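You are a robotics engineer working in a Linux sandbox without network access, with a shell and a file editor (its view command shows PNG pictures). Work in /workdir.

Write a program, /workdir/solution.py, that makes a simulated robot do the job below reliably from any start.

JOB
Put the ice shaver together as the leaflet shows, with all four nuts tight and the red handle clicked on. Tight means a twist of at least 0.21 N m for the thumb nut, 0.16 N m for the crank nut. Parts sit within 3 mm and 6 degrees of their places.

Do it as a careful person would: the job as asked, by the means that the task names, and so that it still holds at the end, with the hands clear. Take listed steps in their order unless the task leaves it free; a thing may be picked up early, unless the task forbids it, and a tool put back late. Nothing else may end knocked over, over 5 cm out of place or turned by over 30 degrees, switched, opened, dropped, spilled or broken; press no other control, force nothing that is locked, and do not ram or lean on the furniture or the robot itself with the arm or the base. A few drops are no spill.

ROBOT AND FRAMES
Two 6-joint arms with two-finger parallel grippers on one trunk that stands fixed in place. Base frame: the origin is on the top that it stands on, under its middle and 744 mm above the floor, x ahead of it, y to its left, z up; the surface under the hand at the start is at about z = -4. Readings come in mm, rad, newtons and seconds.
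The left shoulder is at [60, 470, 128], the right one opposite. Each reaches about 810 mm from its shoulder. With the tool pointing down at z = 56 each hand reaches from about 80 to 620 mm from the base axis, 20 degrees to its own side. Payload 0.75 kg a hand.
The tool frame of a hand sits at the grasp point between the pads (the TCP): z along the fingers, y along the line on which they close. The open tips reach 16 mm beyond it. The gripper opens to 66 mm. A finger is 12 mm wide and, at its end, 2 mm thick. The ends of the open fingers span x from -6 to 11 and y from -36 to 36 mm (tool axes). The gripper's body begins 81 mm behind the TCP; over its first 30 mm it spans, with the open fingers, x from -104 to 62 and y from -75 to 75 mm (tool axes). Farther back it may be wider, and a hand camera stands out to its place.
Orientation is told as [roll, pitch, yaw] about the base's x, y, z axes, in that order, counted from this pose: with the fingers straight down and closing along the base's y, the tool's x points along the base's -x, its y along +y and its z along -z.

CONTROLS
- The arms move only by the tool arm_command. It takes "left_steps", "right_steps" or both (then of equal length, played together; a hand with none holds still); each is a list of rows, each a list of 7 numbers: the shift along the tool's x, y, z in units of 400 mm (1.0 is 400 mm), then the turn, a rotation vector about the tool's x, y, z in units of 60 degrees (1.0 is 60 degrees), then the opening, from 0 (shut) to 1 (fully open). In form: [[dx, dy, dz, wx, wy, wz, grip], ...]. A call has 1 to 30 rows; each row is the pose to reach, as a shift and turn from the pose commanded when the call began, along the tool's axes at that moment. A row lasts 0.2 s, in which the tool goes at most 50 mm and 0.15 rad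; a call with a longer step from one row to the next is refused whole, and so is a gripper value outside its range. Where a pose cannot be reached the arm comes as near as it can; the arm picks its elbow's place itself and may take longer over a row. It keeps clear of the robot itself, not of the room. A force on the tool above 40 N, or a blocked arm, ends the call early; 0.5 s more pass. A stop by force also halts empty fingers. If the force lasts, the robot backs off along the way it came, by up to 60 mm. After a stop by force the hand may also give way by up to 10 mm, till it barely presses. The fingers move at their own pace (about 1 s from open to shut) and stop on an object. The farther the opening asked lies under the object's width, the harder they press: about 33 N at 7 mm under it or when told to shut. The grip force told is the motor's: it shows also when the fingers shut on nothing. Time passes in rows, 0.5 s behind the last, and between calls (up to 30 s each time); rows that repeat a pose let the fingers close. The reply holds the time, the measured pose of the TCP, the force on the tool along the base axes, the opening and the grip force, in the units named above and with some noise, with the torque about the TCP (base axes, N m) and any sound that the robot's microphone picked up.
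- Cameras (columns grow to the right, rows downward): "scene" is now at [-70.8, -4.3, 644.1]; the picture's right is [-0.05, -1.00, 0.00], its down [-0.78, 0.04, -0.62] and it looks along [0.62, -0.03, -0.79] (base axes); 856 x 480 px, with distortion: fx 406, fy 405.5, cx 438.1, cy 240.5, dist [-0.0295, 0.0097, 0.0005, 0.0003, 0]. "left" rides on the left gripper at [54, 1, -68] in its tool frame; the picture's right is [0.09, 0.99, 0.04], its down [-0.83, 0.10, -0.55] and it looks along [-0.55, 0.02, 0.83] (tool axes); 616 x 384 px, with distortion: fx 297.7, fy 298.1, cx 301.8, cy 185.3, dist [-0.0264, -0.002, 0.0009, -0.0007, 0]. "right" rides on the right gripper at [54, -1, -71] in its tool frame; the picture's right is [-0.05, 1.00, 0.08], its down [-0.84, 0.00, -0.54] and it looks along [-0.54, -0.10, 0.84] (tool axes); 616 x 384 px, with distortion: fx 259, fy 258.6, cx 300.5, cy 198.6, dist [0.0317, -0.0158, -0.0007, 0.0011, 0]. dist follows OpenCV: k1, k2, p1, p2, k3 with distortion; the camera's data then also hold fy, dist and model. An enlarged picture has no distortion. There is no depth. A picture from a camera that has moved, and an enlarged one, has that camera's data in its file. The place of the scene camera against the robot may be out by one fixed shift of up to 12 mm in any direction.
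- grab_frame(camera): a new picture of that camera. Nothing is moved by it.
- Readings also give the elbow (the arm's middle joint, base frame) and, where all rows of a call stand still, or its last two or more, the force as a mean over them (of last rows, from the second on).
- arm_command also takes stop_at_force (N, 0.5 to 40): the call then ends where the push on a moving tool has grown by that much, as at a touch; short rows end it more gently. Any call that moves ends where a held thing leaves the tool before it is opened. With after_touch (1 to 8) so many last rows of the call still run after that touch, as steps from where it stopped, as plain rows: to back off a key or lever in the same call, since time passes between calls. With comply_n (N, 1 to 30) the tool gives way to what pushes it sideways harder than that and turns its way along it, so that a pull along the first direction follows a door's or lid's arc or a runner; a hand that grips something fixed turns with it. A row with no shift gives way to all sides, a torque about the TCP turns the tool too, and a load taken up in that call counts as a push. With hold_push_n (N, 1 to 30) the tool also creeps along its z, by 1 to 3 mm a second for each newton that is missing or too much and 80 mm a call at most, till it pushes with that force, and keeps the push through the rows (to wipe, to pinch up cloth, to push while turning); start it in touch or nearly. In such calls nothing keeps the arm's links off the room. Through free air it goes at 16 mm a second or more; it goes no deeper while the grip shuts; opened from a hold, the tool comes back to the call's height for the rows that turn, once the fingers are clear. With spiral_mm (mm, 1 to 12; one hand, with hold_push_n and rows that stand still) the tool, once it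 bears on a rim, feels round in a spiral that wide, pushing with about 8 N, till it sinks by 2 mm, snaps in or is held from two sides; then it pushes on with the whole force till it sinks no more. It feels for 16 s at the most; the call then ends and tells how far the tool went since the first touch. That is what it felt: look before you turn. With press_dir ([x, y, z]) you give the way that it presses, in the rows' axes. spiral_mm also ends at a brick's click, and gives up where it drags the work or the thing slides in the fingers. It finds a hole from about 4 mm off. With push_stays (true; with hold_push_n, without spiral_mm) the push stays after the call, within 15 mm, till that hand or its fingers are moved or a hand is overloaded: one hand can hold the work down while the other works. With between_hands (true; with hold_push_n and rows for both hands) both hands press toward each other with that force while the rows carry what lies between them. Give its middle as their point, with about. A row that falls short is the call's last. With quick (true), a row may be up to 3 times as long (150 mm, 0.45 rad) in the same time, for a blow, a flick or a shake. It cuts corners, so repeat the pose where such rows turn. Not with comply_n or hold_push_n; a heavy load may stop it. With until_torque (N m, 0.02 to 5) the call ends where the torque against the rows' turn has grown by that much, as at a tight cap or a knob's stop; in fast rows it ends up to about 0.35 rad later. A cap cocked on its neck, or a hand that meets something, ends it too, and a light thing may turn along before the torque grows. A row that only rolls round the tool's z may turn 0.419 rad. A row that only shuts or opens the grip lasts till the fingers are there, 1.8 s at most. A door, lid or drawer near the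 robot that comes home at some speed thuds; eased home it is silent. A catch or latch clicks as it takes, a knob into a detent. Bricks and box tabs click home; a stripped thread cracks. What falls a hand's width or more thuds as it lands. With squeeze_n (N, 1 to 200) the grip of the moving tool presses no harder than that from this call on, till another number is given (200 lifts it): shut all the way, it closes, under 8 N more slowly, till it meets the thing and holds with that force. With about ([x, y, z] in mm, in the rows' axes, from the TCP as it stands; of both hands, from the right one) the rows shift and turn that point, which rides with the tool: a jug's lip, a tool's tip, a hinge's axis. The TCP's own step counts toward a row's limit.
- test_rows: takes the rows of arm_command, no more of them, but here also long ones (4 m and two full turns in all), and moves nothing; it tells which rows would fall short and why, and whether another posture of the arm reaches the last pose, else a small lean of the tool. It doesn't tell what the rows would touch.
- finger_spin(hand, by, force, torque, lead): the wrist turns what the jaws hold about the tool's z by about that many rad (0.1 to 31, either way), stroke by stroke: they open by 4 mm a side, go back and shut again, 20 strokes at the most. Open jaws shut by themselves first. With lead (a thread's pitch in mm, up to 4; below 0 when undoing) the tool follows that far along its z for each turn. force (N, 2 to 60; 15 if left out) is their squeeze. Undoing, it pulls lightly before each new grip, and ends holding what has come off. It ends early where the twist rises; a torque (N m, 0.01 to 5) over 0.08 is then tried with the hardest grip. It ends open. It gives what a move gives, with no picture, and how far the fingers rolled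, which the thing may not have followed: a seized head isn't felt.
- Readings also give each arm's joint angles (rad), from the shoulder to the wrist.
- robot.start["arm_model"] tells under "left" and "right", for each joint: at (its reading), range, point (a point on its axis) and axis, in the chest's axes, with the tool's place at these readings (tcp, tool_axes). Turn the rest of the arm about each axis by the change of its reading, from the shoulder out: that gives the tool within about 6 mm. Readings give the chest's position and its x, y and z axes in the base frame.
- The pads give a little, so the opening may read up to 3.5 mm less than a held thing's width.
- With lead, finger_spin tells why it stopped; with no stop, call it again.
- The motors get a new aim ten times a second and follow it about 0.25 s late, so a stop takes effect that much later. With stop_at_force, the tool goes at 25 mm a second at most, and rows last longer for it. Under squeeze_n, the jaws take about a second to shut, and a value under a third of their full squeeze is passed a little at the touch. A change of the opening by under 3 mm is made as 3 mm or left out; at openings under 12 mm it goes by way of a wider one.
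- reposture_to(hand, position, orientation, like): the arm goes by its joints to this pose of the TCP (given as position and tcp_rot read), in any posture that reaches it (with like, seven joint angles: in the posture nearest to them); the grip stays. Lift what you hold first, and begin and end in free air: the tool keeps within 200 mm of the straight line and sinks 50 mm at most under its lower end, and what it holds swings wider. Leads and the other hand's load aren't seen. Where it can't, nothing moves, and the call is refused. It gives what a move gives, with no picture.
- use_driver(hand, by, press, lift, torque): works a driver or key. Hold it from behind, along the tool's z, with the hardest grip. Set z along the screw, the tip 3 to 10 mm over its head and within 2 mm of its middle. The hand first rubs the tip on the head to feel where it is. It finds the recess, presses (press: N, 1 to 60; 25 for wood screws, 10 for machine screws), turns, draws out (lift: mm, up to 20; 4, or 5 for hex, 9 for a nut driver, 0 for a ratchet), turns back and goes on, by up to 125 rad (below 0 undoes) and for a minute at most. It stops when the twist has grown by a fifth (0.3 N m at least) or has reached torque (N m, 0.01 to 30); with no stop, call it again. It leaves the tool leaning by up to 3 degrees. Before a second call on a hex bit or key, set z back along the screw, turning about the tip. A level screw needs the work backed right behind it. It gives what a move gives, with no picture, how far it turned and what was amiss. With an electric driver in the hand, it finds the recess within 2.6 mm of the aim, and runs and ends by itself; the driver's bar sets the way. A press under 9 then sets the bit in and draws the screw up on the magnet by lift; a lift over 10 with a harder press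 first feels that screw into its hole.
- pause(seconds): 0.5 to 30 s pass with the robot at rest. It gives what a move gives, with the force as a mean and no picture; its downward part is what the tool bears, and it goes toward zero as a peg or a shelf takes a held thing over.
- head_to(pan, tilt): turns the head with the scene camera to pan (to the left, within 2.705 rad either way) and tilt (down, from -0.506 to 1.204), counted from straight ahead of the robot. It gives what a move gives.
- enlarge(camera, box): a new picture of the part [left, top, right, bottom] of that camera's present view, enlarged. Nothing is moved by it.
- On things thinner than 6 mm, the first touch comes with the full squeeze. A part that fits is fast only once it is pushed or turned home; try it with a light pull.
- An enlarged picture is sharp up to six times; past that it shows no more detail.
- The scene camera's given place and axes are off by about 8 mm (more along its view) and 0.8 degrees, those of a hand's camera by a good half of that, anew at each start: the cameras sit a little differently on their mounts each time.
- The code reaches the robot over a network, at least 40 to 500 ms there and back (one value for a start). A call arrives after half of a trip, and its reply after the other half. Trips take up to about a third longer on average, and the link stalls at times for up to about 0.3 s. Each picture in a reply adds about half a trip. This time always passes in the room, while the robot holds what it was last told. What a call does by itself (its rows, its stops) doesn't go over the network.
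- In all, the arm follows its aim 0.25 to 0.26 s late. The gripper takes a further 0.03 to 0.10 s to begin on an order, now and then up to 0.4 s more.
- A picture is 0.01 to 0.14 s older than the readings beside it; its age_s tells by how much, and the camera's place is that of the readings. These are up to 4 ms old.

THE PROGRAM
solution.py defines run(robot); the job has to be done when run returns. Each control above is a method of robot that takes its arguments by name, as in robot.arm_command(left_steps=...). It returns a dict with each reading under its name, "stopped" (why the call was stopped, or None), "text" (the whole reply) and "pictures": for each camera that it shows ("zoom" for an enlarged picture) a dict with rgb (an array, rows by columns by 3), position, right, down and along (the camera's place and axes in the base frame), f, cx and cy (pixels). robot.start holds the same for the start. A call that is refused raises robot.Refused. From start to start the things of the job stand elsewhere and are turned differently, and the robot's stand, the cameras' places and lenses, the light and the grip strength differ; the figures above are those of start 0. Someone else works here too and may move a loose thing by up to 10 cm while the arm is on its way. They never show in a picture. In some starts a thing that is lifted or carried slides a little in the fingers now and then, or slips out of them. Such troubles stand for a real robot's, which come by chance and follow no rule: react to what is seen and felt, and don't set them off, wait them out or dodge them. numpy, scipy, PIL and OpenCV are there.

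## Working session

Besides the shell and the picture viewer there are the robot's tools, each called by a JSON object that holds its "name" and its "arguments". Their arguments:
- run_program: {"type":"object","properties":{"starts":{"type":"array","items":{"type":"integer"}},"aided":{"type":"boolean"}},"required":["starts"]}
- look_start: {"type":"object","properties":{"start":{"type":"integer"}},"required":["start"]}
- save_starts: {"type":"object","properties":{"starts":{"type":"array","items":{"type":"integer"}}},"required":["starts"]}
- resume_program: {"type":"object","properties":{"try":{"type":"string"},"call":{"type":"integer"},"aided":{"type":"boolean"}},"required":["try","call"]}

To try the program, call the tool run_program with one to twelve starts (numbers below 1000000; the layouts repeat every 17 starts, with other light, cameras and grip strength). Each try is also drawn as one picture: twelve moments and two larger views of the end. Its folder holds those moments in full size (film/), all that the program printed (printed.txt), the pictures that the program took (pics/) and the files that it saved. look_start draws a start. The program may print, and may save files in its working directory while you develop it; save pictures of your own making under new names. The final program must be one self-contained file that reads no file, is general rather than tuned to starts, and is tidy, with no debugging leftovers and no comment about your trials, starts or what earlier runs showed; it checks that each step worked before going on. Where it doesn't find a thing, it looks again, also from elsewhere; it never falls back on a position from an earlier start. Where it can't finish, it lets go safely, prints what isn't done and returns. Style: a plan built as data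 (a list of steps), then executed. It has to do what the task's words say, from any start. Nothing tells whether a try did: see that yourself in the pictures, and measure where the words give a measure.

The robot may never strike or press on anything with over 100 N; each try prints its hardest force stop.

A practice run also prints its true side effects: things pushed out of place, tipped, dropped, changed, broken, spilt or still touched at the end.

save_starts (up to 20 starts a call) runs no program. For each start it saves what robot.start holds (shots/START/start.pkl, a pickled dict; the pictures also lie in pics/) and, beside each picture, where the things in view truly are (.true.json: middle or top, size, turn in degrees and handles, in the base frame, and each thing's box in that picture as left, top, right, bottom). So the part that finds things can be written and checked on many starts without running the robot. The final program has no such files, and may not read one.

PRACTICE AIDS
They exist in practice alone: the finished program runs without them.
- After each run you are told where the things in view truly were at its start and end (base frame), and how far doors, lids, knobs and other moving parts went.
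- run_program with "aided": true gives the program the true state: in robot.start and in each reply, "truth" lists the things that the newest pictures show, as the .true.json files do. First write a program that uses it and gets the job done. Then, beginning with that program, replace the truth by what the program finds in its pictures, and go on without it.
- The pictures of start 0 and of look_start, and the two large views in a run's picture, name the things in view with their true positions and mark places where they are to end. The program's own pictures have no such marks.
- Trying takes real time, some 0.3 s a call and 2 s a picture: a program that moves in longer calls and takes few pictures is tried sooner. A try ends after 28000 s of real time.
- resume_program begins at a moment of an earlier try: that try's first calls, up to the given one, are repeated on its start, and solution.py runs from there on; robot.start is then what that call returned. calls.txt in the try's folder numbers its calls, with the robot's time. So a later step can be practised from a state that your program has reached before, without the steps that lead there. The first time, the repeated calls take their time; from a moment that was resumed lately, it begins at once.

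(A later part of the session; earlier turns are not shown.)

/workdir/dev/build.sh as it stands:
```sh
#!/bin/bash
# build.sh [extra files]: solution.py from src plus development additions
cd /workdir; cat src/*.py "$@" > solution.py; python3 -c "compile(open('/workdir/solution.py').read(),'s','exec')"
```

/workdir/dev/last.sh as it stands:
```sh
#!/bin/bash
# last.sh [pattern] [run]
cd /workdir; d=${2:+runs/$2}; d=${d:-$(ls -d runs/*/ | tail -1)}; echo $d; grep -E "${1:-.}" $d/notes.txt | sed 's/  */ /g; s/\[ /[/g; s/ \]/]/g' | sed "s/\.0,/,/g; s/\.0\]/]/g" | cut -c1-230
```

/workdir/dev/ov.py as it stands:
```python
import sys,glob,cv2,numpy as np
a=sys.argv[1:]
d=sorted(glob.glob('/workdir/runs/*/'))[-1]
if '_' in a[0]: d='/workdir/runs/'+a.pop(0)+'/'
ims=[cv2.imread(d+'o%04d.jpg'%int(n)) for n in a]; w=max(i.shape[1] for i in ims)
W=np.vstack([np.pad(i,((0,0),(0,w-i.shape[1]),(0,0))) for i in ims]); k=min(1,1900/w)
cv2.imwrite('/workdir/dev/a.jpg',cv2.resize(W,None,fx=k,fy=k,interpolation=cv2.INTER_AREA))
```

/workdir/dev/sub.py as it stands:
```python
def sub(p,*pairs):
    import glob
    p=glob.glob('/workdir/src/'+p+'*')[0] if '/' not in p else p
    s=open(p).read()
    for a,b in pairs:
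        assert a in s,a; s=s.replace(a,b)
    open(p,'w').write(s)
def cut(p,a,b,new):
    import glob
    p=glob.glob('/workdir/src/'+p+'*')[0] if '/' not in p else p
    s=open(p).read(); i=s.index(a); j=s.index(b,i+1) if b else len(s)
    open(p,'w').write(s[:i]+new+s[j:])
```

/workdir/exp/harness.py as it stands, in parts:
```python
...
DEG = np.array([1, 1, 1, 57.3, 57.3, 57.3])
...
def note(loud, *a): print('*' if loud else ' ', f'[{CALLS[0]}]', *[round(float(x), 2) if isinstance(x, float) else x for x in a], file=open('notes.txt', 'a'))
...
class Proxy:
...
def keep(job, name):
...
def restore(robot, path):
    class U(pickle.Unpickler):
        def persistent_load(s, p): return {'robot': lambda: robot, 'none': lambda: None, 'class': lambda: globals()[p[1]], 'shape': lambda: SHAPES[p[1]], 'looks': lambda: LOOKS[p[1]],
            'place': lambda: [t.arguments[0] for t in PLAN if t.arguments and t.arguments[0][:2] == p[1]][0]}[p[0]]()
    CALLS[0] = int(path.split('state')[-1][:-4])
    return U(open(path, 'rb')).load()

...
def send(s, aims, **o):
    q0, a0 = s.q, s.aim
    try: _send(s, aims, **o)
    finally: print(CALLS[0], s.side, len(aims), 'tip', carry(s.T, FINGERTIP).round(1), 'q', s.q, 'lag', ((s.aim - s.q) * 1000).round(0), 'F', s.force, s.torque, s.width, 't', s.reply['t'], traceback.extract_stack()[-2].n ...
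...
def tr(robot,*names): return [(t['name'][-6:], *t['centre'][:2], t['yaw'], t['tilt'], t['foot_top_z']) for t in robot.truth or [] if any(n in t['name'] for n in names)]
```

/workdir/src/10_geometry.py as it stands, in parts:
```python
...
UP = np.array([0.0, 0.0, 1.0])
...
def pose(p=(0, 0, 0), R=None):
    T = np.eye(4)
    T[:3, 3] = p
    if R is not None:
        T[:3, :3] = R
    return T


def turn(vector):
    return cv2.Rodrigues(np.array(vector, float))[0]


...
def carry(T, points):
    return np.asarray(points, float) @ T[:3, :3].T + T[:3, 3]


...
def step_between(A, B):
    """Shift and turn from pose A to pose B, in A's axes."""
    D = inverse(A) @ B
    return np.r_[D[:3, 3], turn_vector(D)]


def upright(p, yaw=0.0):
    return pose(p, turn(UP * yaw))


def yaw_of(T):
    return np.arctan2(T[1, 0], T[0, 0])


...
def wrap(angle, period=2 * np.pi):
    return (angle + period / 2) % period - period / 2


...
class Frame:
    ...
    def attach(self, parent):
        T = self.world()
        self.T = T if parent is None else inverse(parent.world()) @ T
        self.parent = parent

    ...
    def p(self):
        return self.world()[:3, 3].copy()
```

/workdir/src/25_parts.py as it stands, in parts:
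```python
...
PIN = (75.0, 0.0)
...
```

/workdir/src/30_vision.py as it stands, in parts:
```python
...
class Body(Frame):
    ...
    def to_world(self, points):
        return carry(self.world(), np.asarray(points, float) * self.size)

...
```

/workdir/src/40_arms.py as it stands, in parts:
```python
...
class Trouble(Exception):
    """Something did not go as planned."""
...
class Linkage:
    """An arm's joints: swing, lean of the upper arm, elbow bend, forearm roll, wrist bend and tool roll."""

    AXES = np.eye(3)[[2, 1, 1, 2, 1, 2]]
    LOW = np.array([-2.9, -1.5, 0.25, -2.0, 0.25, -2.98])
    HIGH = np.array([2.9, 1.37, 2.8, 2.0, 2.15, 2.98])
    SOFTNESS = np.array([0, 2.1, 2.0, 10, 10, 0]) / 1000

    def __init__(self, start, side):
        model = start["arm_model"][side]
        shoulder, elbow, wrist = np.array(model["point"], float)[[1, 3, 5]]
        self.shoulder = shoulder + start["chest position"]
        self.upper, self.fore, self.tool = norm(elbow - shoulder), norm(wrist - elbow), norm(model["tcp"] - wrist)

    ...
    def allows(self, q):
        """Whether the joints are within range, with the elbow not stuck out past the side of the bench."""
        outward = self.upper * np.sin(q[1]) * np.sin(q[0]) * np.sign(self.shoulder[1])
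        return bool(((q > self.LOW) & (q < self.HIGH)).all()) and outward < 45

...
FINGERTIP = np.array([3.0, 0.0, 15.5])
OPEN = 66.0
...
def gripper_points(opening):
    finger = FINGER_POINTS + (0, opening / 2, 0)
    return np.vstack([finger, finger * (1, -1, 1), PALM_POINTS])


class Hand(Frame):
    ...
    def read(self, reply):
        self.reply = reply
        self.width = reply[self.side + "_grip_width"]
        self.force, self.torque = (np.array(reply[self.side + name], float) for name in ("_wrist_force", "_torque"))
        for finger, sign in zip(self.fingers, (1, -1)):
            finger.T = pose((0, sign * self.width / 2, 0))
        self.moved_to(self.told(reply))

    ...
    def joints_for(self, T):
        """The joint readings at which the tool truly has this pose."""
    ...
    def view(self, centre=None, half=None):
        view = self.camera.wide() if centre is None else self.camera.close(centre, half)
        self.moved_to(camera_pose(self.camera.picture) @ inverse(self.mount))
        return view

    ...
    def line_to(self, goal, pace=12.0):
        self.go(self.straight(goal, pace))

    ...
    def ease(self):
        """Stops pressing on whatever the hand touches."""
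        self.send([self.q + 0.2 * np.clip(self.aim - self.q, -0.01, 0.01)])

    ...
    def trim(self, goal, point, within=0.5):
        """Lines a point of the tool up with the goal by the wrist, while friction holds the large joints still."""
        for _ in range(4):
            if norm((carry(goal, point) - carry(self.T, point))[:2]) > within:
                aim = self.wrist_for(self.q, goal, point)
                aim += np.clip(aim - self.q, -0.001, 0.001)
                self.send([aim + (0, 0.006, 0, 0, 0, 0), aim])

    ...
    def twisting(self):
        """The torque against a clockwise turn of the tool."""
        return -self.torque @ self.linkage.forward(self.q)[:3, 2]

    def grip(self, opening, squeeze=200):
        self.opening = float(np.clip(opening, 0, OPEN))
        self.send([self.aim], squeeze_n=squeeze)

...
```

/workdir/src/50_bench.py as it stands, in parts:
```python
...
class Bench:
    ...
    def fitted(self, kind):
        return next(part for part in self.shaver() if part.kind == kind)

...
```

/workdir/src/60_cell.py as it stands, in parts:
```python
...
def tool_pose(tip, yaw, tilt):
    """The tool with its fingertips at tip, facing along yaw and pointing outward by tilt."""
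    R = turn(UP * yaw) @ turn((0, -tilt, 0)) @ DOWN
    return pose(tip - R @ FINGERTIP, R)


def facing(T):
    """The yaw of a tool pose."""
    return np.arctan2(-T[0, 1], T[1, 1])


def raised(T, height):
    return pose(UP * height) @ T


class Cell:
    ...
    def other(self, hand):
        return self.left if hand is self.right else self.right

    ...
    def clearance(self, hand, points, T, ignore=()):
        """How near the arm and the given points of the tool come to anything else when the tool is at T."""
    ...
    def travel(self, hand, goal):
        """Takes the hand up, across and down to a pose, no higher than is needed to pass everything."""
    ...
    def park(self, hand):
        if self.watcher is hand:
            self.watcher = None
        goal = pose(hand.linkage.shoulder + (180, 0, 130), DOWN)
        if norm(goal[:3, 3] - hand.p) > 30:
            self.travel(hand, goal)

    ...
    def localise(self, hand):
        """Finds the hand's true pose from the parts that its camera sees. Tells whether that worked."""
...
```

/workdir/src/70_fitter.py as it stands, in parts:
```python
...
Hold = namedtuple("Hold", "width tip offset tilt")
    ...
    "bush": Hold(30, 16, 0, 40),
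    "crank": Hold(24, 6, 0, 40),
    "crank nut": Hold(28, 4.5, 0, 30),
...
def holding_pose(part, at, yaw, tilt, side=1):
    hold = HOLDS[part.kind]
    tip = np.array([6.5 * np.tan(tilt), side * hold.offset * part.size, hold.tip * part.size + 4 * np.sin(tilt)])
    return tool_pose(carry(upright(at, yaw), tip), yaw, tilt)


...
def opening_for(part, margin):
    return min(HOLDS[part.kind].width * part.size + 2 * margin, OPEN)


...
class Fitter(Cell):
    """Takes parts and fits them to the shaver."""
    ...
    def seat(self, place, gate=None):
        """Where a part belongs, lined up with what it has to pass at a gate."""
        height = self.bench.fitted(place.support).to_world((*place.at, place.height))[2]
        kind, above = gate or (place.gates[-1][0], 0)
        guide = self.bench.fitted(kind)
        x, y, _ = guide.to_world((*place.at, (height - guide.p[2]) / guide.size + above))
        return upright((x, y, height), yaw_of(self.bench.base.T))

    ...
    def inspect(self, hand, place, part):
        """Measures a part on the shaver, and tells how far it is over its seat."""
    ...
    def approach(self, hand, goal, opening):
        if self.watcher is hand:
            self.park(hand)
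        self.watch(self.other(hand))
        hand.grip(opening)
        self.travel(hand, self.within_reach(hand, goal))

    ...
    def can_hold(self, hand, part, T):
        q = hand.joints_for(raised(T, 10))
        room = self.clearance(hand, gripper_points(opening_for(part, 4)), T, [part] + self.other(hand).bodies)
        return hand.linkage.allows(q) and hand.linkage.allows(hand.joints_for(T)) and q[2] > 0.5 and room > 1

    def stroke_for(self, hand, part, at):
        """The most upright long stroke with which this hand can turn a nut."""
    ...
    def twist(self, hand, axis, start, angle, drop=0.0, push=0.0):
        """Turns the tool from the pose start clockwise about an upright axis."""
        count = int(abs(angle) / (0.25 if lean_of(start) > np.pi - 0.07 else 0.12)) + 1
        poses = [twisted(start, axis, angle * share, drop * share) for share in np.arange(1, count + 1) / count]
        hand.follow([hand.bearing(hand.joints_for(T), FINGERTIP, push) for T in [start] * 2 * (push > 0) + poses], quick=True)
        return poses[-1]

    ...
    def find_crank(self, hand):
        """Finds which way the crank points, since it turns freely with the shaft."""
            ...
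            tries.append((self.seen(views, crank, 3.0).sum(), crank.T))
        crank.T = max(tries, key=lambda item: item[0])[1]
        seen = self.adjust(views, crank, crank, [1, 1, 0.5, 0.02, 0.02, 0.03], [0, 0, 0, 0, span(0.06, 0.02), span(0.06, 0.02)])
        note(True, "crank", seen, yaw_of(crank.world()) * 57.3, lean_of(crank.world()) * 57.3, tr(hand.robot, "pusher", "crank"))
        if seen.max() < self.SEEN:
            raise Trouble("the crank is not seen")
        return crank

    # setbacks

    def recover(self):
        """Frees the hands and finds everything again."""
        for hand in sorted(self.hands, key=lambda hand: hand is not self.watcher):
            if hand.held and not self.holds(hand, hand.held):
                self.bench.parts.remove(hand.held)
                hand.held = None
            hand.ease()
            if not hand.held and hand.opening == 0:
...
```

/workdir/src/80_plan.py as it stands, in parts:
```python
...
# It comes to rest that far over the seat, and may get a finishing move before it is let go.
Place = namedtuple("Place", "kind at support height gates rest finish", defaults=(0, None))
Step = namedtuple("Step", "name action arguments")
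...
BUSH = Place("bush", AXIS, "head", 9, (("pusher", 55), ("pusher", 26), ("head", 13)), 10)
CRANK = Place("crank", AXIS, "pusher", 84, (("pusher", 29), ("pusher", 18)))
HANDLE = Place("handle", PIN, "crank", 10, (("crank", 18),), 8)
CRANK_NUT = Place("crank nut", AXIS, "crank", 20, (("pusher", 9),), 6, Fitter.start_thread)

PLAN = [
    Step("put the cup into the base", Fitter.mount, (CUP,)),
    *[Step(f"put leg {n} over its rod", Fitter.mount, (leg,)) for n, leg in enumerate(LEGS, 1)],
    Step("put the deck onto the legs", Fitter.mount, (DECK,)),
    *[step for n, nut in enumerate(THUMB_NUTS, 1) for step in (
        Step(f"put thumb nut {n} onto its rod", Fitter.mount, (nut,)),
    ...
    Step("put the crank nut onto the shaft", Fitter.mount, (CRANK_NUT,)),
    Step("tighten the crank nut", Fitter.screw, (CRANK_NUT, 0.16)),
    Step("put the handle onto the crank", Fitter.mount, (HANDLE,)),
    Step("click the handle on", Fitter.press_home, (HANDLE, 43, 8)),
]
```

```bash
cd /workdir && dev/last.sh '^\*|^[^ ]|File|STATE|inspect|choose|gate'
```

```text
runs/039_start16/
* [1270] crank [0.51 0.48 0.51] 174.39 2.2 [('pusher', 385, -79, 105, 0, [109, 223]), ('nk arm', 349, -75, 174, 2, [191, 223]), ('nk nut', 384, -79, 40, 0, [220, 235])]
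 [1277] inspect crank nut [0.53 0.57 0.6] [-0.75 0.78 5.92] 0.13
* [1283] crank [0.51 0.49 0.49] 174.63 2.36 [('pusher', 385, -79, 105, 0, [109, 223]), ('nk arm', 349, -75, 174, 2, [191, 223]), ('nk nut', 384, -79, 40, 0, [220, 235])]
 [1286] inspect crank nut [0.54 0.48 0.59] [-0.75 0.98 5.89] 0.14
* [1290] [-7.1 -11.5 0.3] 0.11
* [1297] crank [0.52 0.53 0.45] 162.04 2.65 [('pusher', 383, -80, 93, 1, [109, 223]), ('nk arm', 349, -68, 161, 2, [191, 223]), ('nk nut', 383, -79, -103, 1, [220, 235])]
 [1300] inspect crank nut [0.52 0.5 0.59] [-1.22 1.07 5.41] 0.13
* [1303] [-6.1 -10.1 2.4] 0.15
* [1310] crank [0.57 0.44 0.45] 151.38 3.36 [('pusher', 383, -80, 82, 1, [109, 223]), ('nk arm', 352, -62, 151, 2, [191, 223]), ('nk nut', 383, -79, 114, 1, [219, 235])]
 [1313] inspect crank nut [0.55 0.53 0.58] [-0.86 1.56 4.98] 0.12
* [1316] [-5.8 -9.3 2.5] 0.11
* [1323] crank [0.52 0.42 0.44] 140.09 2.96 [('pusher', 383, -81, 72, 1, [109, 224]), ('nk arm', 355, -57, 140, 3, [190, 223]), ('nk nut', 382, -80, -31, 1, [219, 234])]
 [1326] inspect crank nut [0.53 0.53 0.55] [-1.21 1.38 4.52] 0.11
* [1331] [-6.3 -9.3 3.2] 0.16
* [1338] crank [0.51 0.48 0.44] 135.27 3.0 [('pusher', 383, -81, 67, 1, [109, 224]), ('nk arm', 357, -55, 135, 2, [191, 223]), ('nk nut', 383, -80, -174, 1, [218, 234])]
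 [1341] inspect crank nut [0.51 0.54 0.56] [-1.14 1.41 4.07] 0.11
* [1345] [-5.7 -9.5 1.] 0.14
* [1352] crank [0.53 0.49 0.38] 126.79 2.86 [('pusher', 383, -80, 59, 1, [109, 223]), ('nk arm', 362, -51, 126, 2, [191, 223]), ('nk nut', 383, -80, 44, 1, [218, 234])]
 [1355] inspect crank nut [0.51 0.52 0.59] [-0.82 1.5 3.75] 0.11
* [1359] [-4.5 -8.1 3.1] 0.15
* [1366] crank [0.51 0.5 0.41] 121.26 3.2 [('pusher', 383, -80, 54, 1, [109, 223]), ('nk arm', 365, -49, 121, 3, [190, 223]), ('nk nut', 383, -80, -99, 1, [218, 233])]
 [1369] inspect crank nut [0.48 0.47 0.61] [-0.85 1.5 3.39] 0.1
* [1373] [-6.6 -10.9 0.1] 0.11
* [1380] crank [0.58 0.51 0.46] 103.92 3.08 [('pusher', 383, -80, 37, 1, [109, 223]), ('nk arm', 375, -45, 103, 3, [191, 223]), ('nk nut', 383, -80, 118, 1, [217, 233])]
 [1383] inspect crank nut [0.49 0.47 0.6] [-0.81 1.57 3.14] 0.1
* [1387] [-6.7 -11.7 0.7] 0.17
* [1394] crank [0.58 0.51 0.44] 91.24 3.6 [('pusher', 383, -81, 25, 1, [109, 224]), ('nk arm', 383, -44, 90, 3, [190, 223]), ('nk nut', 383, -79, -25, 1, [217, 233])]
 [1397] inspect crank nut [0.5 0.47 0.59] [-0.56 1.9 2.72] 0.1
* [1401] [-6.3 -9.6 1.4] 0.15
* [1408] crank [0.5 0.5 0.49] 84.42 3.13 [('pusher', 383, -80, 18, 1, [109, 224]), ('nk arm', 387, -44, 84, 3, [190, 223]), ('nk nut', 383, -80, -167, 1, [217, 232])]
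 [1411] inspect crank nut [0.5 0.5 0.59] [-0.65 1.76 2.37] 0.1
* [1415] [-6.7 -9.6 2.1] 0.11
* [1422] crank [0.51 0.54 0.47] 76.4 3.5 [('pusher', 383, -80, 11, 1, [109, 224]), ('nk arm', 392, -45, 76, 3, [190, 223]), ('nk nut', 383, -79, 51, 1, [216, 232])]
 [1425] inspect crank nut [0.52 0.5 0.57] [-0.3 2.16 2.] 0.1
* [1428] [-5.1 -10.6 2.1] 0.13
* [1435] crank [0.51 0.53 0.43] 66.92 4.02 [('pusher', 383, -80, 3, 1, [109, 224]), ('nk arm', 397, -47, 67, 3, [190, 223]), ('nk nut', 383, -79, -93, 1, [216, 231])]
 [1438] inspect crank nut [0.53 0.46 0.57] [-0.23 2.14 1.64] 0.11
* [1442] [-6.3 -11.1 2.] 0.15
* [1449] crank [0.52 0.54 0.45] 57.17 3.6 [('pusher', 383, -80, -7, 1, [109, 223]), ('nk arm', 402, -50, 57, 3, [190, 223]), ('nk nut', 383, -80, 124, 1, [215, 231])]
 [1452] inspect crank nut [0.51 0.47 0.59] [-0.17 1.93 1.35] 0.11
* [1455] [-5.8 -9.6 4.6] 0.15
* [1462] crank [0.49 0.56 0.43] 53.2 3.63 [('pusher', 383, -80, -11, 1, [109, 224]), ('nk arm', 405, -51, 53, 3, [190, 223]), ('nk nut', 384, -79, -19, 1, [215, 231])]
 [1465] inspect crank nut [0.51 0.46 0.54] [0.26 1.99 0.98] 0.11
* [1469] [-5.2 -10.2 1.3] 0.14
* [1476] crank [0.52 0.56 0.45] 45.3 3.99 [('pusher', 383, -80, -19, 1, [109, 224]), ('nk arm', 409, -54, 45, 3, [189, 223]), ('nk nut', 384, -79, -161, 1, [215, 231])]
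 [1479] inspect crank nut [0.51 0.46 0.52] [0.56 2.19 0.52] 0.12
 [1482] === STATE down t 1793.9 cpu 54
 [1482] choose right handle 4.3 [40. 120. 45.]
* [1488] fit handle[-0.3 -2.3 0.4 0. 0. -0.]
* [1503] fit base[2.2 -0.4 0. -0. 0. -3.]
 [1512] over the gate ('crank', 18) [0.93 -0.43 16.99] 0.39
 [1517] over the gate ('crank', 18) [-1.12 1.11 26.44] 0.28
 [1524] over the gate ('crank', 18) [1.27 -0.07 20.9] 0.64
* [1529] down handle [0.87 0.02 6.03] 1.92
* [1535] search handle [1. 0.93 0.08 0.03] [0.29 0.06 -5.56 -2.16 -0.77 -0.]
* [1535] fit handle[-0.2 -0.4 -5.1 -2.2 -0.7 0.]
 [1535] inspect handle [0.57 0.62 0.52] [0.38 -0.02 0.91] 4.07
 [1535] === STATE put the handle onto the crank t 1841.1 cpu 60
 [1541] inspect handle [0.55 0.63 0.52] [0.32 -0.09 0.86] 4.23
* [1546] press 3 [2.1 0.81 -3.05] [3.9 4.2 4.8] [('r head', 384, -78, -88, 1, [159, 183]), ('s bush', 385, -78, -80, 1, [169, 193]), ('nk arm', 412, -51, 45, 7, [185, 224])]
* [1548] press 6 [0.33 -1.56 -13.35] [3.4 3.3 2.9] [('r head', 387, -76, -87, 5, [158, 187]), ('s bush', 387, -75, -80, 5, [169, 195]), ('nk arm', 415, -48, 44, 9, [181, 224])]
* [1550] press 9 [-1.29 -2.19 -17.43] [3.5 2.2 4.9] [('r head', 387, -75, -87, 5, [158, 188]), ('s bush', 388, -74, -79, 5, [169, 196]), ('nk arm', 416, -46, 44, 10, [180, 225])]
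* [1552] press 12 [-2.88 -1.92 -23.09] [-1.6 -4.6 0.1] [('r head', 387, -74, -87, 6, [158, 188]), ('s bush', 388, -73, -79, 6, [169, 196]), ('nk arm', 416, -45, 44, 10, [180, 225])]
* [1554] press 15 [-3.65 -2.99 -28.76] [-6.1 -7.5 -3.3] [('r head', 388, -74, -86, 6, [158, 188]), ('s bush', 389, -73, -79, 6, [169, 196]), ('nk arm', 416, -45, 45, 11, [179, 225])]
* [1556] press 18 [-3.26 -1.99 -34.93] [-7.4 -9.8 -3.2] [('r head', 387, -75, -86, 5, [158, 188]), ('s bush', 388, -74, -79, 5, [169, 196]), ('nk arm', 415, -46, 45, 10, [180, 225])]
* [1558] press 21 [-2.19 -1.26 -37.2] [-7.4 -9.2 -3.6] [('r head', 388, -74, -86, 6, [158, 188]), ('s bush', 389, -73, -79, 6, [169, 196]), ('nk arm', 416, -45, 45, 10, [180, 225])]
* [1560] press 24 [-2.07 -0.61 -41.08] [-6.7 -7.8 -2.3] [('r head', 388, -74, -86, 6, [158, 189]), ('s bush', 389, -73, -79, 6, [169, 196]), ('nk arm', 416, -44, 46, 11, [179, 225])]
* [1562] press 27 [-2.21 -0.74 -43.65] [-2.8 -2.8 0.4] [('r head', 388, -74, -86, 6, [158, 189]), ('s bush', 389, -72, -78, 6, [169, 196]), ('nk arm', 416, -44, 46, 11, [179, 225])]
* [1564] press 30 [-2.42 -0.95 -48.9] [-6.6 -7. -1.8] [('r head', 389, -73, -86, 7, [158, 189]), ('s bush', 390, -72, -79, 7, [169, 197]), ('nk arm', 417, -43, 46, 11, [179, 225])]
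* [1566] press 33 [-1.01 -0.69 -49.67] [-5.8 -6.3 -1.] [('r head', 390, -73, -86, 8, [157, 190]), ('s bush', 391, -71, -79, 8, [169, 197]), ('nk arm', 418, -43, 45, 12, [177, 225])]
* [1568] press 36 [-1.05 -0.83 -51.6] [-7.3 -8.5 -1.8] [('r head', 392, -70, -86, 11, [156, 193]), ('s bush', 393, -69, -79, 11, [168, 199]), ('nk arm', 422, -40, 45, 16, [173, 226])]
* [1570] press 39 [-0.09 -1.05 -52.42] [-4.6 -6.5 1.1] [('r head', 392, -71, -86, 11, [156, 193]), ('s bush', 394, -69, -79, 11, [168, 199]), ('nk arm', 423, -40, 45, 16, [172, 226])]
* [1572] press 42 [0.24 -0.73 -52.72] [-1.1 -0.7 5.8] [('r head', 392, -71, -86, 11, [156, 193]), ('s bush', 394, -69, -79, 11, [168, 199]), ('nk arm', 423, -40, 45, 17, [172, 226])]
* [1574] press 45 [0.35 0.17 -53.] [-1.8 -3.3 6.3] [('r head', 392, -70, -86, 12, [155, 194]), ('s bush', 394, -69, -78, 12, [168, 199]), ('nk arm', 423, -40, 45, 17, [172, 226])]
* [1579] search handle [0.12 0.18 0.13 0.17] [1.79 -2.42 9.46 3.8 0.57 -0.04]
* [1579] fit right[-1. 2.8 -1.5 -0.1 -0.1 0.1] base[-3.7 -2.5 -0. -0. -0. -1.] handle[0.5 0.5 0.8 2.7 -1. -0.]
 [1579] inspect handle [0.42 0.05 0.08] [-1.12 -2.13 10.88] 3.56
* [1579] inspect handle [0.42 0.05 0.08] [-1.12 -2.13 10.88] 3.56
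* [1579] n.py", line 1906, in run
 File "solution.py", line 1666, in press_home
 if self.inspect(hand, place, part) > 1.5:
 File "solution.py", line 1613, in inspect
<run_path>.Trouble: the handle does not sit right
```

```bash
cd /workdir && python3 dev/ov.py 1503 1524 1535 1579
```

```text
(no output)
```

View /workdir/dev/a.jpg

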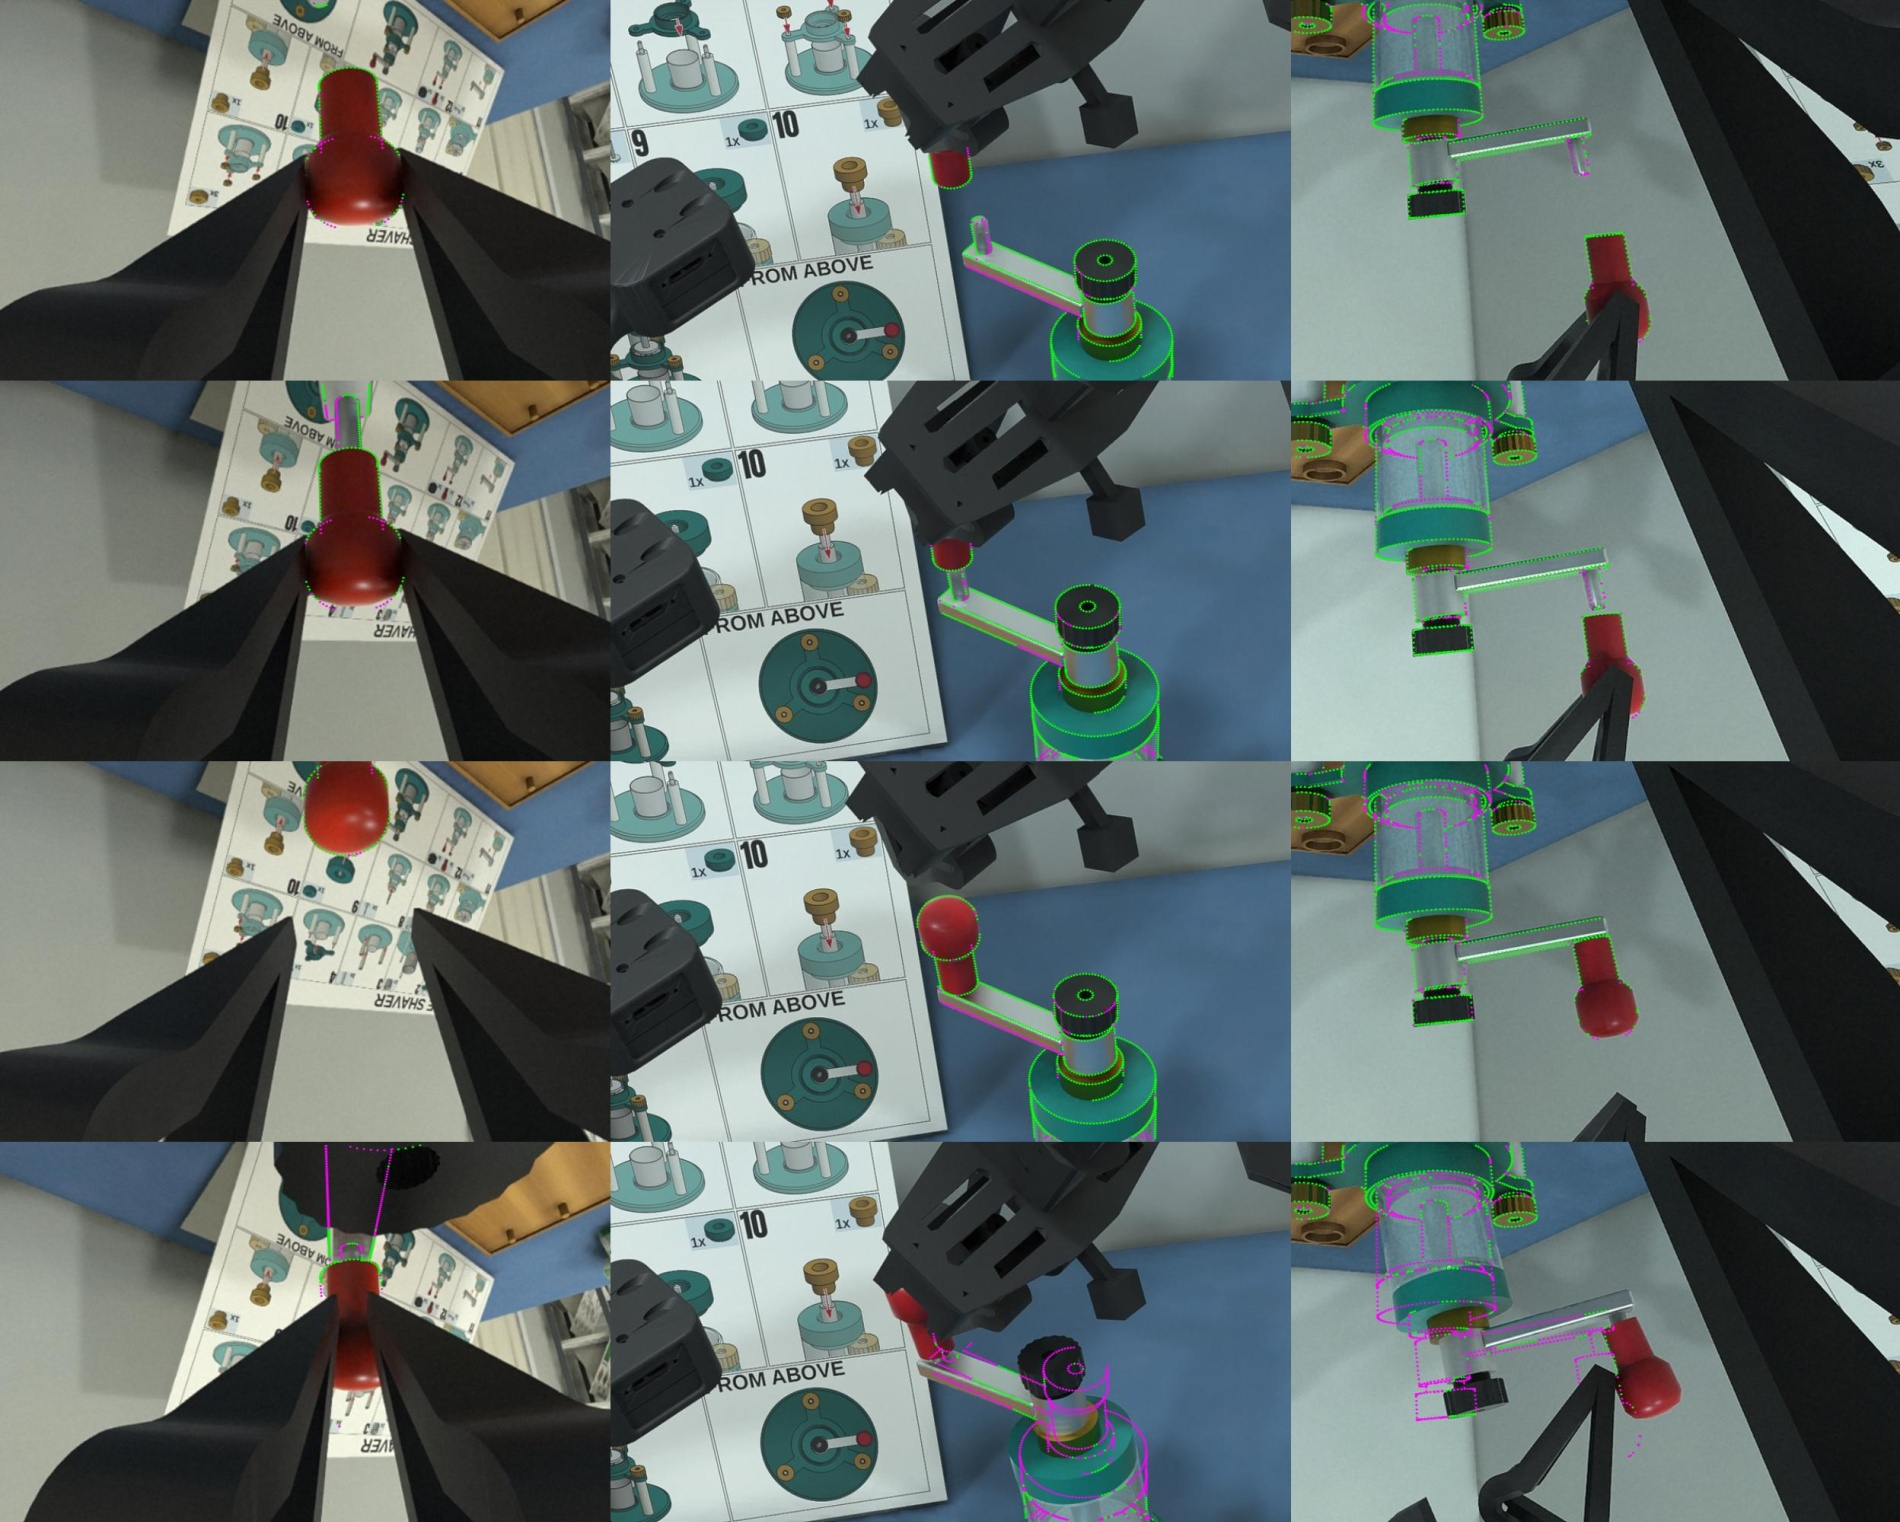

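```bash
cd /workdir && python3 - <<'E'
import json,glob
for s in range(17):
    t=json.load(open(glob.glob(f'shots/{s}/pics/*scene*true*')[0]))['things'][0]; print(s,t['centre'][:2],t['yaw'],t['size'][0],end=' | ')
exec(open('dev/sub.py').read())
sub('40',('0.25, -2.0, 0.25','0.25, -2.6, 0.25'),('2.8, 2.0, 2.15','2.8, 2.6, 2.15'))
sub('70',('return upright((x, y, height), yaw_of(self.bench.base.T))','return upright((x, y, height), yaw_of(self.bench.base.T) + place.yaw)'),
('    # setbacks\n','''    def pinch_handle(self, place):
        """Squeezes the handle onto the crank between level fingers, and keeps hold of both."""
        hand, handle, crank = self.left, self.mounted[place], self.bench.fitted("crank")
        points, way = gripper_points(OPEN), handle.p - hand.linkage.shoulder

        def goal(back):
            T = tool_pose(crank.to_world((*PIN, 28)), yaw, np.pi / 2)
            return pose(carry(T, FINGERTIP), T[:3, :3] @ turn(UP * roll)) @ pose((-2, 0, -4 - back))

        self.park(self.right)
        for roll, aside in product((np.pi / 2, -np.pi / 2), (-0.6, -0.45, -0.75, -0.3, 0.45, 0.6)):
            yaw = np.arctan2(way[1], way[0]) + aside
            note(False, roll, aside, hand.joints_for(goal(0)), hand.joints_for(goal(70)), self.clearance(hand, points, goal(0), [crank, handle]), goal(0)[:3, 0])
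            if all(hand.linkage.allows(hand.joints_for(goal(back))) and self.clearance(hand, points, goal(back), [crank, handle]) > 10
                   for back in (0, 70)):
                break
        else:
            raise Trouble("the handle is out of reach")
        hand.grip(OPEN)
        self.travel(hand, goal(70))
        self.watcher = None
        self.localise(hand)
        handle.attach(crank)
        for back in (35, 0):
            self.find_crank(hand)
            hand.line_to(goal(back), 6)
        self.find_crank(hand)
        note(True, "at handle", step_between(goal(0), hand.T) * DEG)
        hand.grip(0)
        note(True, "pinched", hand.width, hand.reply["left_grip_force"])
        hand.send([hand.aim] * 4)
        note(True, "pinched", hand.width, hand.reply["left_grip_force"])
        self.find_crank(hand)
        self.watcher = hand

    # setbacks
'''))
sub('80',('gates rest finish", defaults=(0, None))','gates rest finish yaw", defaults=(0, None, 0.0))'),
('(("pusher", 29), ("pusher", 18)))','(("pusher", 29), ("pusher", 18)), yaw=np.radians(-120))'),
('(("crank", 18),), 8)','(("crank", 18),), 1)'),('6, Fitter.start_thread)','6)'))
cut('80','    Step("tighten the crank nut"',None,'''    Step("put the handle onto the crank", Fitter.mount, (HANDLE,)),
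    Step("click the handle on", Fitter.pinch_handle, (HANDLE,)),
    Step("tighten the crank nut", Fitter.screw, (CRANK_NUT, 0.16)),
]
''')
E
cat > exp/r.py <<'E'
def run(robot):
    robot = Proxy(robot); F = restore(robot,'/workdir/runs/036_start16/state1162.pkl'); B=F.bench
    try:
        for step in PLAN[-5:-1]:
            step.action(F, *step.arguments); keep(F, step.name); note(True,tr(robot,'pusher','crank'))
    except Exception as e: note(True, traceback.format_exc()[-400:])
E
dev/build.sh exp/harness.py exp/r.py
```

```text
0 [351.0, -42.0] -94.0 184.0 | 1 [332.0, -61.0] -92.0 203.0 | 2 [322.0, -89.0] -97.0 198.0 | 3 [381.0, -70.0] -82.0 204.0 | 4 [313.0, -34.0] -104.0 178.0 | 5 [319.0, -98.0] -99.0 180.0 | 6 [357.0, -115.0] -77.0 184.0 | 7 [381.0, -116.0] -87.0 205.0 | 8 [345.0, -134.0] -92.0 185.0 | 9 [340.0, -78.0] -103.0 184.0 | 10 [297.0, -100.0] -106.0 181.0 | 11 [323.0, -98.0] -100.0 200.0 | 12 [351.0, -100.0] -88.0 197.0 | 13 [352.0, -62.0] -80.0 183.0 | 14 [369.0, -111.0] -85.0 193.0 | 15 [280.0, -139.0] -82.0 192.0 | 16 [384.0, -79.0] -104.0 190.0 | 
```

{"name": "resume_program", "arguments": {"try": "036_start16", "call": 1162, "aided": true}}

```text
start 16: the program ran to its end; ended at 1429 s after 12 calls; force stops 0; side effects: shaver crank is still touched; picture: runs/040_start16/film.png
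truly, at the start (base frame, mm): shaver base middle [384.0, -79.0, 55.0], turned -104.0 degrees; steel ice cup middle [309.0, 69.0, 31.0], turned -121.0 degrees; shaver leg middle [470.0, 309.0, 45.0], turned -155.0 degrees; shaver leg middle [424.0, 298.0, 45.0], turned -117.0 degrees; shaver leg middle [368.0, 272.0, 45.0], turned -110.0 degrees; shaver deck middle [436.0, 174.0, 18.0], turned 93.0 degrees; grating disc middle [457.0, -280.0, 13.0], turned -127.0 degrees; ice chamber middle [461.0, -383.0, 36.0], turned -100.0 degrees; spiked pusher middle [461.0, -450.0, 64.0], turned 128.0 degrees; chamber head middle [385.0, -363.0, 16.0], turned -113.0 degrees; brass bush middle [392.0, -276.0, 16.0], turned -91.0 degrees; crank arm middle [327.0, -303.0, 26.0], turned -89.0 degrees; thumb nut middle [281.0, 274.0, 12.0], turned -50.0 degrees; thumb nut middle [284.0, 215.0, 12.0], turned 155.0 degrees; thumb nut middle [333.0, -381.0, 12.0], turned 33.0 degrees; crank nut middle [308.0, 140.0, 12.0], turned 139.0 degrees
truly, at the end (base frame, mm): shaver base middle [384.0, -79.0, 55.0], turned -104.0 degrees; steel ice cup middle [385.0, -77.0, 39.0], turned -138.0 degrees; shaver leg middle [333.0, -133.0, 53.0], turned 100.0 degrees; shaver leg middle [364.0, -8.0, 53.0], turned 124.0 degrees; shaver leg middle [456.0, -97.0, 53.0], turned 129.0 degrees; shaver deck middle [379.0, -62.0, 106.0], turned 16.0 degrees; grating disc middle [384.0, -79.0, 109.0], turned -127.0 degrees; ice chamber middle [385.0, -79.0, 136.0], turned 5.0 degrees; spiked pusher middle [385.0, -78.0, 166.0], turned -171.0 degrees; chamber head middle [384.0, -78.0, 171.0], turned -83.0 degrees; brass bush middle [385.0, -78.0, 180.0], turned -76.0 degrees; crank arm middle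 [326.0, -304.0, 26.0], turned -88.0 degrees; thumb nut middle [363.0, -8.0, 108.0], turned 45.0 degrees; thumb nut middle [456.0, -96.0, 108.0], turned -73.0 degrees; thumb nut middle [333.0, -132.0, 108.0], turned 27.0 degrees; crank nut middle [309.0, 140.0, 12.0], turned 139.0 degrees
```

```bash
cd /workdir && dev/last.sh '^\*|^[^ ]|File|STATE|inspect|choose|1.57'
```

```text
runs/040_start16/
 [1162] choose right crank 3.71 [20. -180.63 45.]
* [1173] at grasp crank 4.26 [-2.6 0.42 -3.58 -0.06 -0.12 -0.03]
* [1174] ~~~~~~~~^^^^^^^^^^^^^^^^^^^^
 File "solution.py", line 1622, in mount
 File "solution.py", line 1515, in fetch
 File "solution.py", line 1462, in pick
<run_path>.Trouble: the fingers met something beside the crank
```

```bash
cd /workdir && python3 - <<'E'
import json,glob
for s in range(17):
    t=[t for t in json.load(open(glob.glob(f'shots/{s}/pics/*scene*true*')[0]))['things'] if 'arm' in t['name']]
    print(s,[(t['centre'][:2],t['yaw']) for t in t],end=' | ')
exec(open('dev/sub.py').read())
sub('70',('"crank": Hold(24, 6, 0, 40)','"crank": Hold(24, 11.5, 0, 40)'))
E
dev/build.sh exp/harness.py exp/r.py
```

```text
0 [([304.0, -253.0], -98.0)] | 1 [([278.0, -233.0], -103.0)] | 2 [([252.0, -292.0], -91.0)] | 3 [([302.0, -271.0], -91.0)] | 4 [([272.0, -244.0], -104.0)] | 5 [([252.0, -305.0], -97.0)] | 6 [([323.0, -318.0], -94.0)] | 7 [([303.0, -301.0], -95.0)] | 8 [([281.0, -328.0], -95.0)] | 9 [([280.0, -256.0], -94.0)] | 10 [([254.0, -319.0], -96.0)] | 11 [([235.0, -291.0], -88.0)] | 12 [([249.0, -300.0], -86.0)] | 13 [([305.0, -220.0], -90.0)] | 14 [([280.0, -302.0], -91.0)] | 15 [([205.0, -329.0], -90.0)] | 16 [([327.0, -303.0], -89.0)] | 
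```

{"name": "resume_program", "arguments": {"try": "036_start16", "call": 1162, "aided": true}}

```text
start 16: the program ran to its end; ended at 1589 s after 162 calls; force stops 0; side effects: shaver crank is still touched; shaver knob is still touched; picture: runs/041_start16/film.png
truly, at the start (base frame, mm): shaver base middle [384.0, -79.0, 55.0], turned -104.0 degrees; steel ice cup middle [309.0, 69.0, 31.0], turned -121.0 degrees; shaver leg middle [470.0, 309.0, 45.0], turned -155.0 degrees; shaver leg middle [424.0, 298.0, 45.0], turned -117.0 degrees; shaver leg middle [368.0, 272.0, 45.0], turned -110.0 degrees; shaver deck middle [436.0, 174.0, 18.0], turned 93.0 degrees; grating disc middle [457.0, -280.0, 13.0], turned -127.0 degrees; ice chamber middle [461.0, -383.0, 36.0], turned -100.0 degrees; spiked pusher middle [461.0, -450.0, 64.0], turned 128.0 degrees; chamber head middle [385.0, -363.0, 16.0], turned -113.0 degrees; brass bush middle [392.0, -276.0, 16.0], turned -91.0 degrees; crank arm middle [327.0, -303.0, 26.0], turned -89.0 degrees; thumb nut middle [281.0, 274.0, 12.0], turned -50.0 degrees; thumb nut middle [284.0, 215.0, 12.0], turned 155.0 degrees; thumb nut middle [333.0, -381.0, 12.0], turned 33.0 degrees; crank nut middle [308.0, 140.0, 12.0], turned 139.0 degrees
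truly, at the end (base frame, mm): shaver base middle [384.0, -79.0, 55.0], turned -104.0 degrees; steel ice cup middle [385.0, -77.0, 39.0], turned -138.0 degrees; shaver leg middle [333.0, -133.0, 53.0], turned 100.0 degrees; shaver leg middle [364.0, -8.0, 53.0], turned 124.0 degrees; shaver deck middle [379.0, -62.0, 106.0], turned 16.0 degrees; grating disc middle [384.0, -79.0, 109.0], turned -127.0 degrees; ice chamber middle [383.0, -79.0, 136.0], turned 5.0 degrees; spiked pusher middle [383.0, -79.0, 166.0], turned -169.0 degrees; chamber head middle [383.0, -79.0, 171.0], turned -83.0 degrees; brass bush middle [383.0, -79.0, 180.0], turned -76.0 degrees; crank arm middle [357.0, -54.0, 207.0], turned 135.0 degrees; thumb nut middle [363.0, -8.0, 108.0], turned 45.0 degrees; thumb nut middle [333.0, -132.0, 108.0], turned 27.0 degrees; crank nut middle [382.0, -79.0, 228.0], turned 141.0 degrees; crank handle middle [330.0, -26.0, 223.0], turned -42.0 degrees; frame parts board middle [386.0, 177.0, 9.0], turned -86.0 degrees
```

```bash
cd /workdir && dev/last.sh '^\*|^[^ ]|File|STATE|inspect|choose|1.57'
```

```text
runs/041_start16/
 [1162] choose right crank 3.1 [20. -180.63 45.]
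* [1210] fit crank[0.2 -1.8 0. -1.8 2. -0.1]
 [1210] inspect crank [0.6 0.53 0.28] [-0.36 0.11 0.44] 2.76
 [1210] === STATE put the crank onto the shaft t 1461.9 cpu 10
* [1210] [('pusher', 385, -78, -171, 1, [109, 223]), ('nk arm', 358, -54, 137, 2, [191, 223]), ('nk nut', 309, 140, 139, 0, [5, 20])]
 [1210] choose right crank nut 5.2 [30. 60. 60.]
 [1253] inspect crank nut [0.55 0.51 0.51] [-0.43 0.11 5.51] 1.24
 [1253] === STATE put the crank nut onto the shaft t 1506.1 cpu 15
* [1253] [('pusher', 382, -79, -171, 0, [110, 223]), ('nk arm', 357, -54, 136, 2, [191, 223]), ('nk nut', 382, -78, 139, 0, [220, 235])]
 [1253] choose right handle 2.62 [20. 0. 60.]
* [1303] search handle [0.97 0.92] [-0.07 -0.28 -0.7 -3.36 -0.81 -0.]
* [1303] fit handle[-0. -0.1 -0.2 -3.7 -0.6 -0.]
 [1303] inspect handle [0.6 0.6 0.53] [-0.14 0.16 -0.12] 3.8
 [1303] === STATE put the handle onto the crank t 1552.8 cpu 24
* [1303] [('pusher', 383, -79, -169, 1, [109, 224]), ('nk arm', 357, -53, 135, 4, [189, 223]), ('nk nut', 382, -78, 141, 1, [220, 236])]
 [1306] 1.57 -0.6 [-0.8 0.55 1.62 -2.06 1.03 -2.35] [-0.65 0.44 1.8 -1.98 1.16 -2.33] 34.15 [1. -0.07 -0.]
* [1314] crank [0.52 0.37] 136.14 2.34 [('pusher', 383, -79, -169, 1, [109, 224]), ('nk arm', 357, -53, 135, 4, [189, 223]), ('nk nut', 382, -78, 141, 1, [220, 236]), ('handle', 329, -25, -42, 4, [200, 244])]
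* [1317] crank [0.58 0.36] 136.06 2.36 [('pusher', 383, -79, -169, 1, [109, 224]), ('nk arm', 357, -53, 135, 4, [189, 223]), ('nk nut', 382, -78, 141, 1, [220, 236]), ('handle', 329, -25, -42, 4, [200, 244])]
* [1320] crank [0.52 0.4] 136.37 2.6 [('pusher', 383, -79, -169, 1, [109, 224]), ('nk arm', 357, -53, 135, 4, [189, 223]), ('nk nut', 382, -78, 141, 1, [220, 236]), ('handle', 329, -25, -42, 4, [200, 244])]
* [1320] at handle [2.64 3.04 -1.35 -0.29 0.23 -0.12]
* [1321] !! arm_command ['heard: snap']
* [1321] pinched 50.2 24.0
* [1322] pinched 50.2 24.0
* [1324] search crank [0.5 0.46] [-0.97 -0.69 -0.53 -2.98 -0.42 -0.89]
* [1324] fit crank[-0.5 -0.5 -1.2 -1.3 -2.2 -1.9]
* [1324] crank [0.38 0.4] 136.58 1.62 [('pusher', 383, -79, -169, 1, [109, 224]), ('nk arm', 357, -54, 135, 2, [191, 223]), ('nk nut', 382, -79, 141, 1, [220, 235]), ('handle', 330, -26, -42, 2, [202, 245])]
 [1324] === STATE click the handle on t 1588.4 cpu 30
* [1324] [('pusher', 383, -79, -169, 1, [109, 224]), ('nk arm', 357, -54, 135, 2, [191, 223]), ('nk nut', 382, -79, 141, 1, [220, 235]), ('handle', 330, -26, -42, 2, [202, 245])]
```

```bash
cd /workdir && python3 dev/ov.py 1317 1324; cat > exp/r.py <<'E'
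def run(robot):
    robot = Proxy(robot); F = restore(robot,'/workdir/runs/041_start16/state1324.pkl'); B=F.bench
    try:
        place=CRANK_NUT; hand, part = F.right, F.mounted[place]
        stroke = F.stroke_for(hand, part, F.seat(place)[:3, 3]); whole = stroke.first - stroke.last
        def grip_at(yaw): return holding_pose(part, np.r_[F.seat(place)[:2, 3], part.p[2]], yaw, stroke.tilt)
        note(True,np.degrees(stroke),[round(F.clearance(hand,gripper_points(36),grip_at(y),B.parts)) for y in np.linspace(stroke.first,stroke.last,9)])
        F.approach(hand, raised(grip_at(stroke.first - whole / 2), 32), opening_for(part, 4))
        F.inspect(hand, place, part)
        hand.line_to(grip_at(stroke.first - whole / 2), 7)
        for k in range(20):
            hand.grip(opening_for(part, 4))
            angle = wrap(stroke.first - facing(hand.T) - 2.8) + 2.8
            F.twist(hand, F.seat(place)[:3, 3], grip_at(stroke.first - angle), -angle)
            h=F.inspect(hand, place, part); note(True,h,tr(robot,'pusher','k arm','k nut'))
            axis, start = F.seat(place)[:3, 3], grip_at(stroke.first)
            hand.trim(start, FINGERTIP, 1.2)
            if h<0.7: break
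            hand.grip(0,8 if k<1 else 200)
            F.twist(hand,axis,start,whole,0.5,[0,0,8,14][min(k,3)])
            hand.ease()
        keep(F,'down')
        hand.grip(0); T=start
        for k in range(int(whole/0.15)):
            T=F.twist(hand,axis,T,0.15); hand.view(); note(True,hand.twisting(),tr(robot,'pusher','k arm','k nut'))
            if hand.twisting()>0.42: break
    except Exception as e: note(True, traceback.format_exc()[-400:])
E
python3 - <<'E'
exec(open('dev/sub.py').read())
sub('70',('''gripper_points(opening_for(part, 4)), T, [part] + self.other(hand).bodies)''','''gripper_points(opening_for(part, 4)), T, [part])'''))
E
dev/build.sh exp/harness.py exp/r.py
```

```text
(no output)
```

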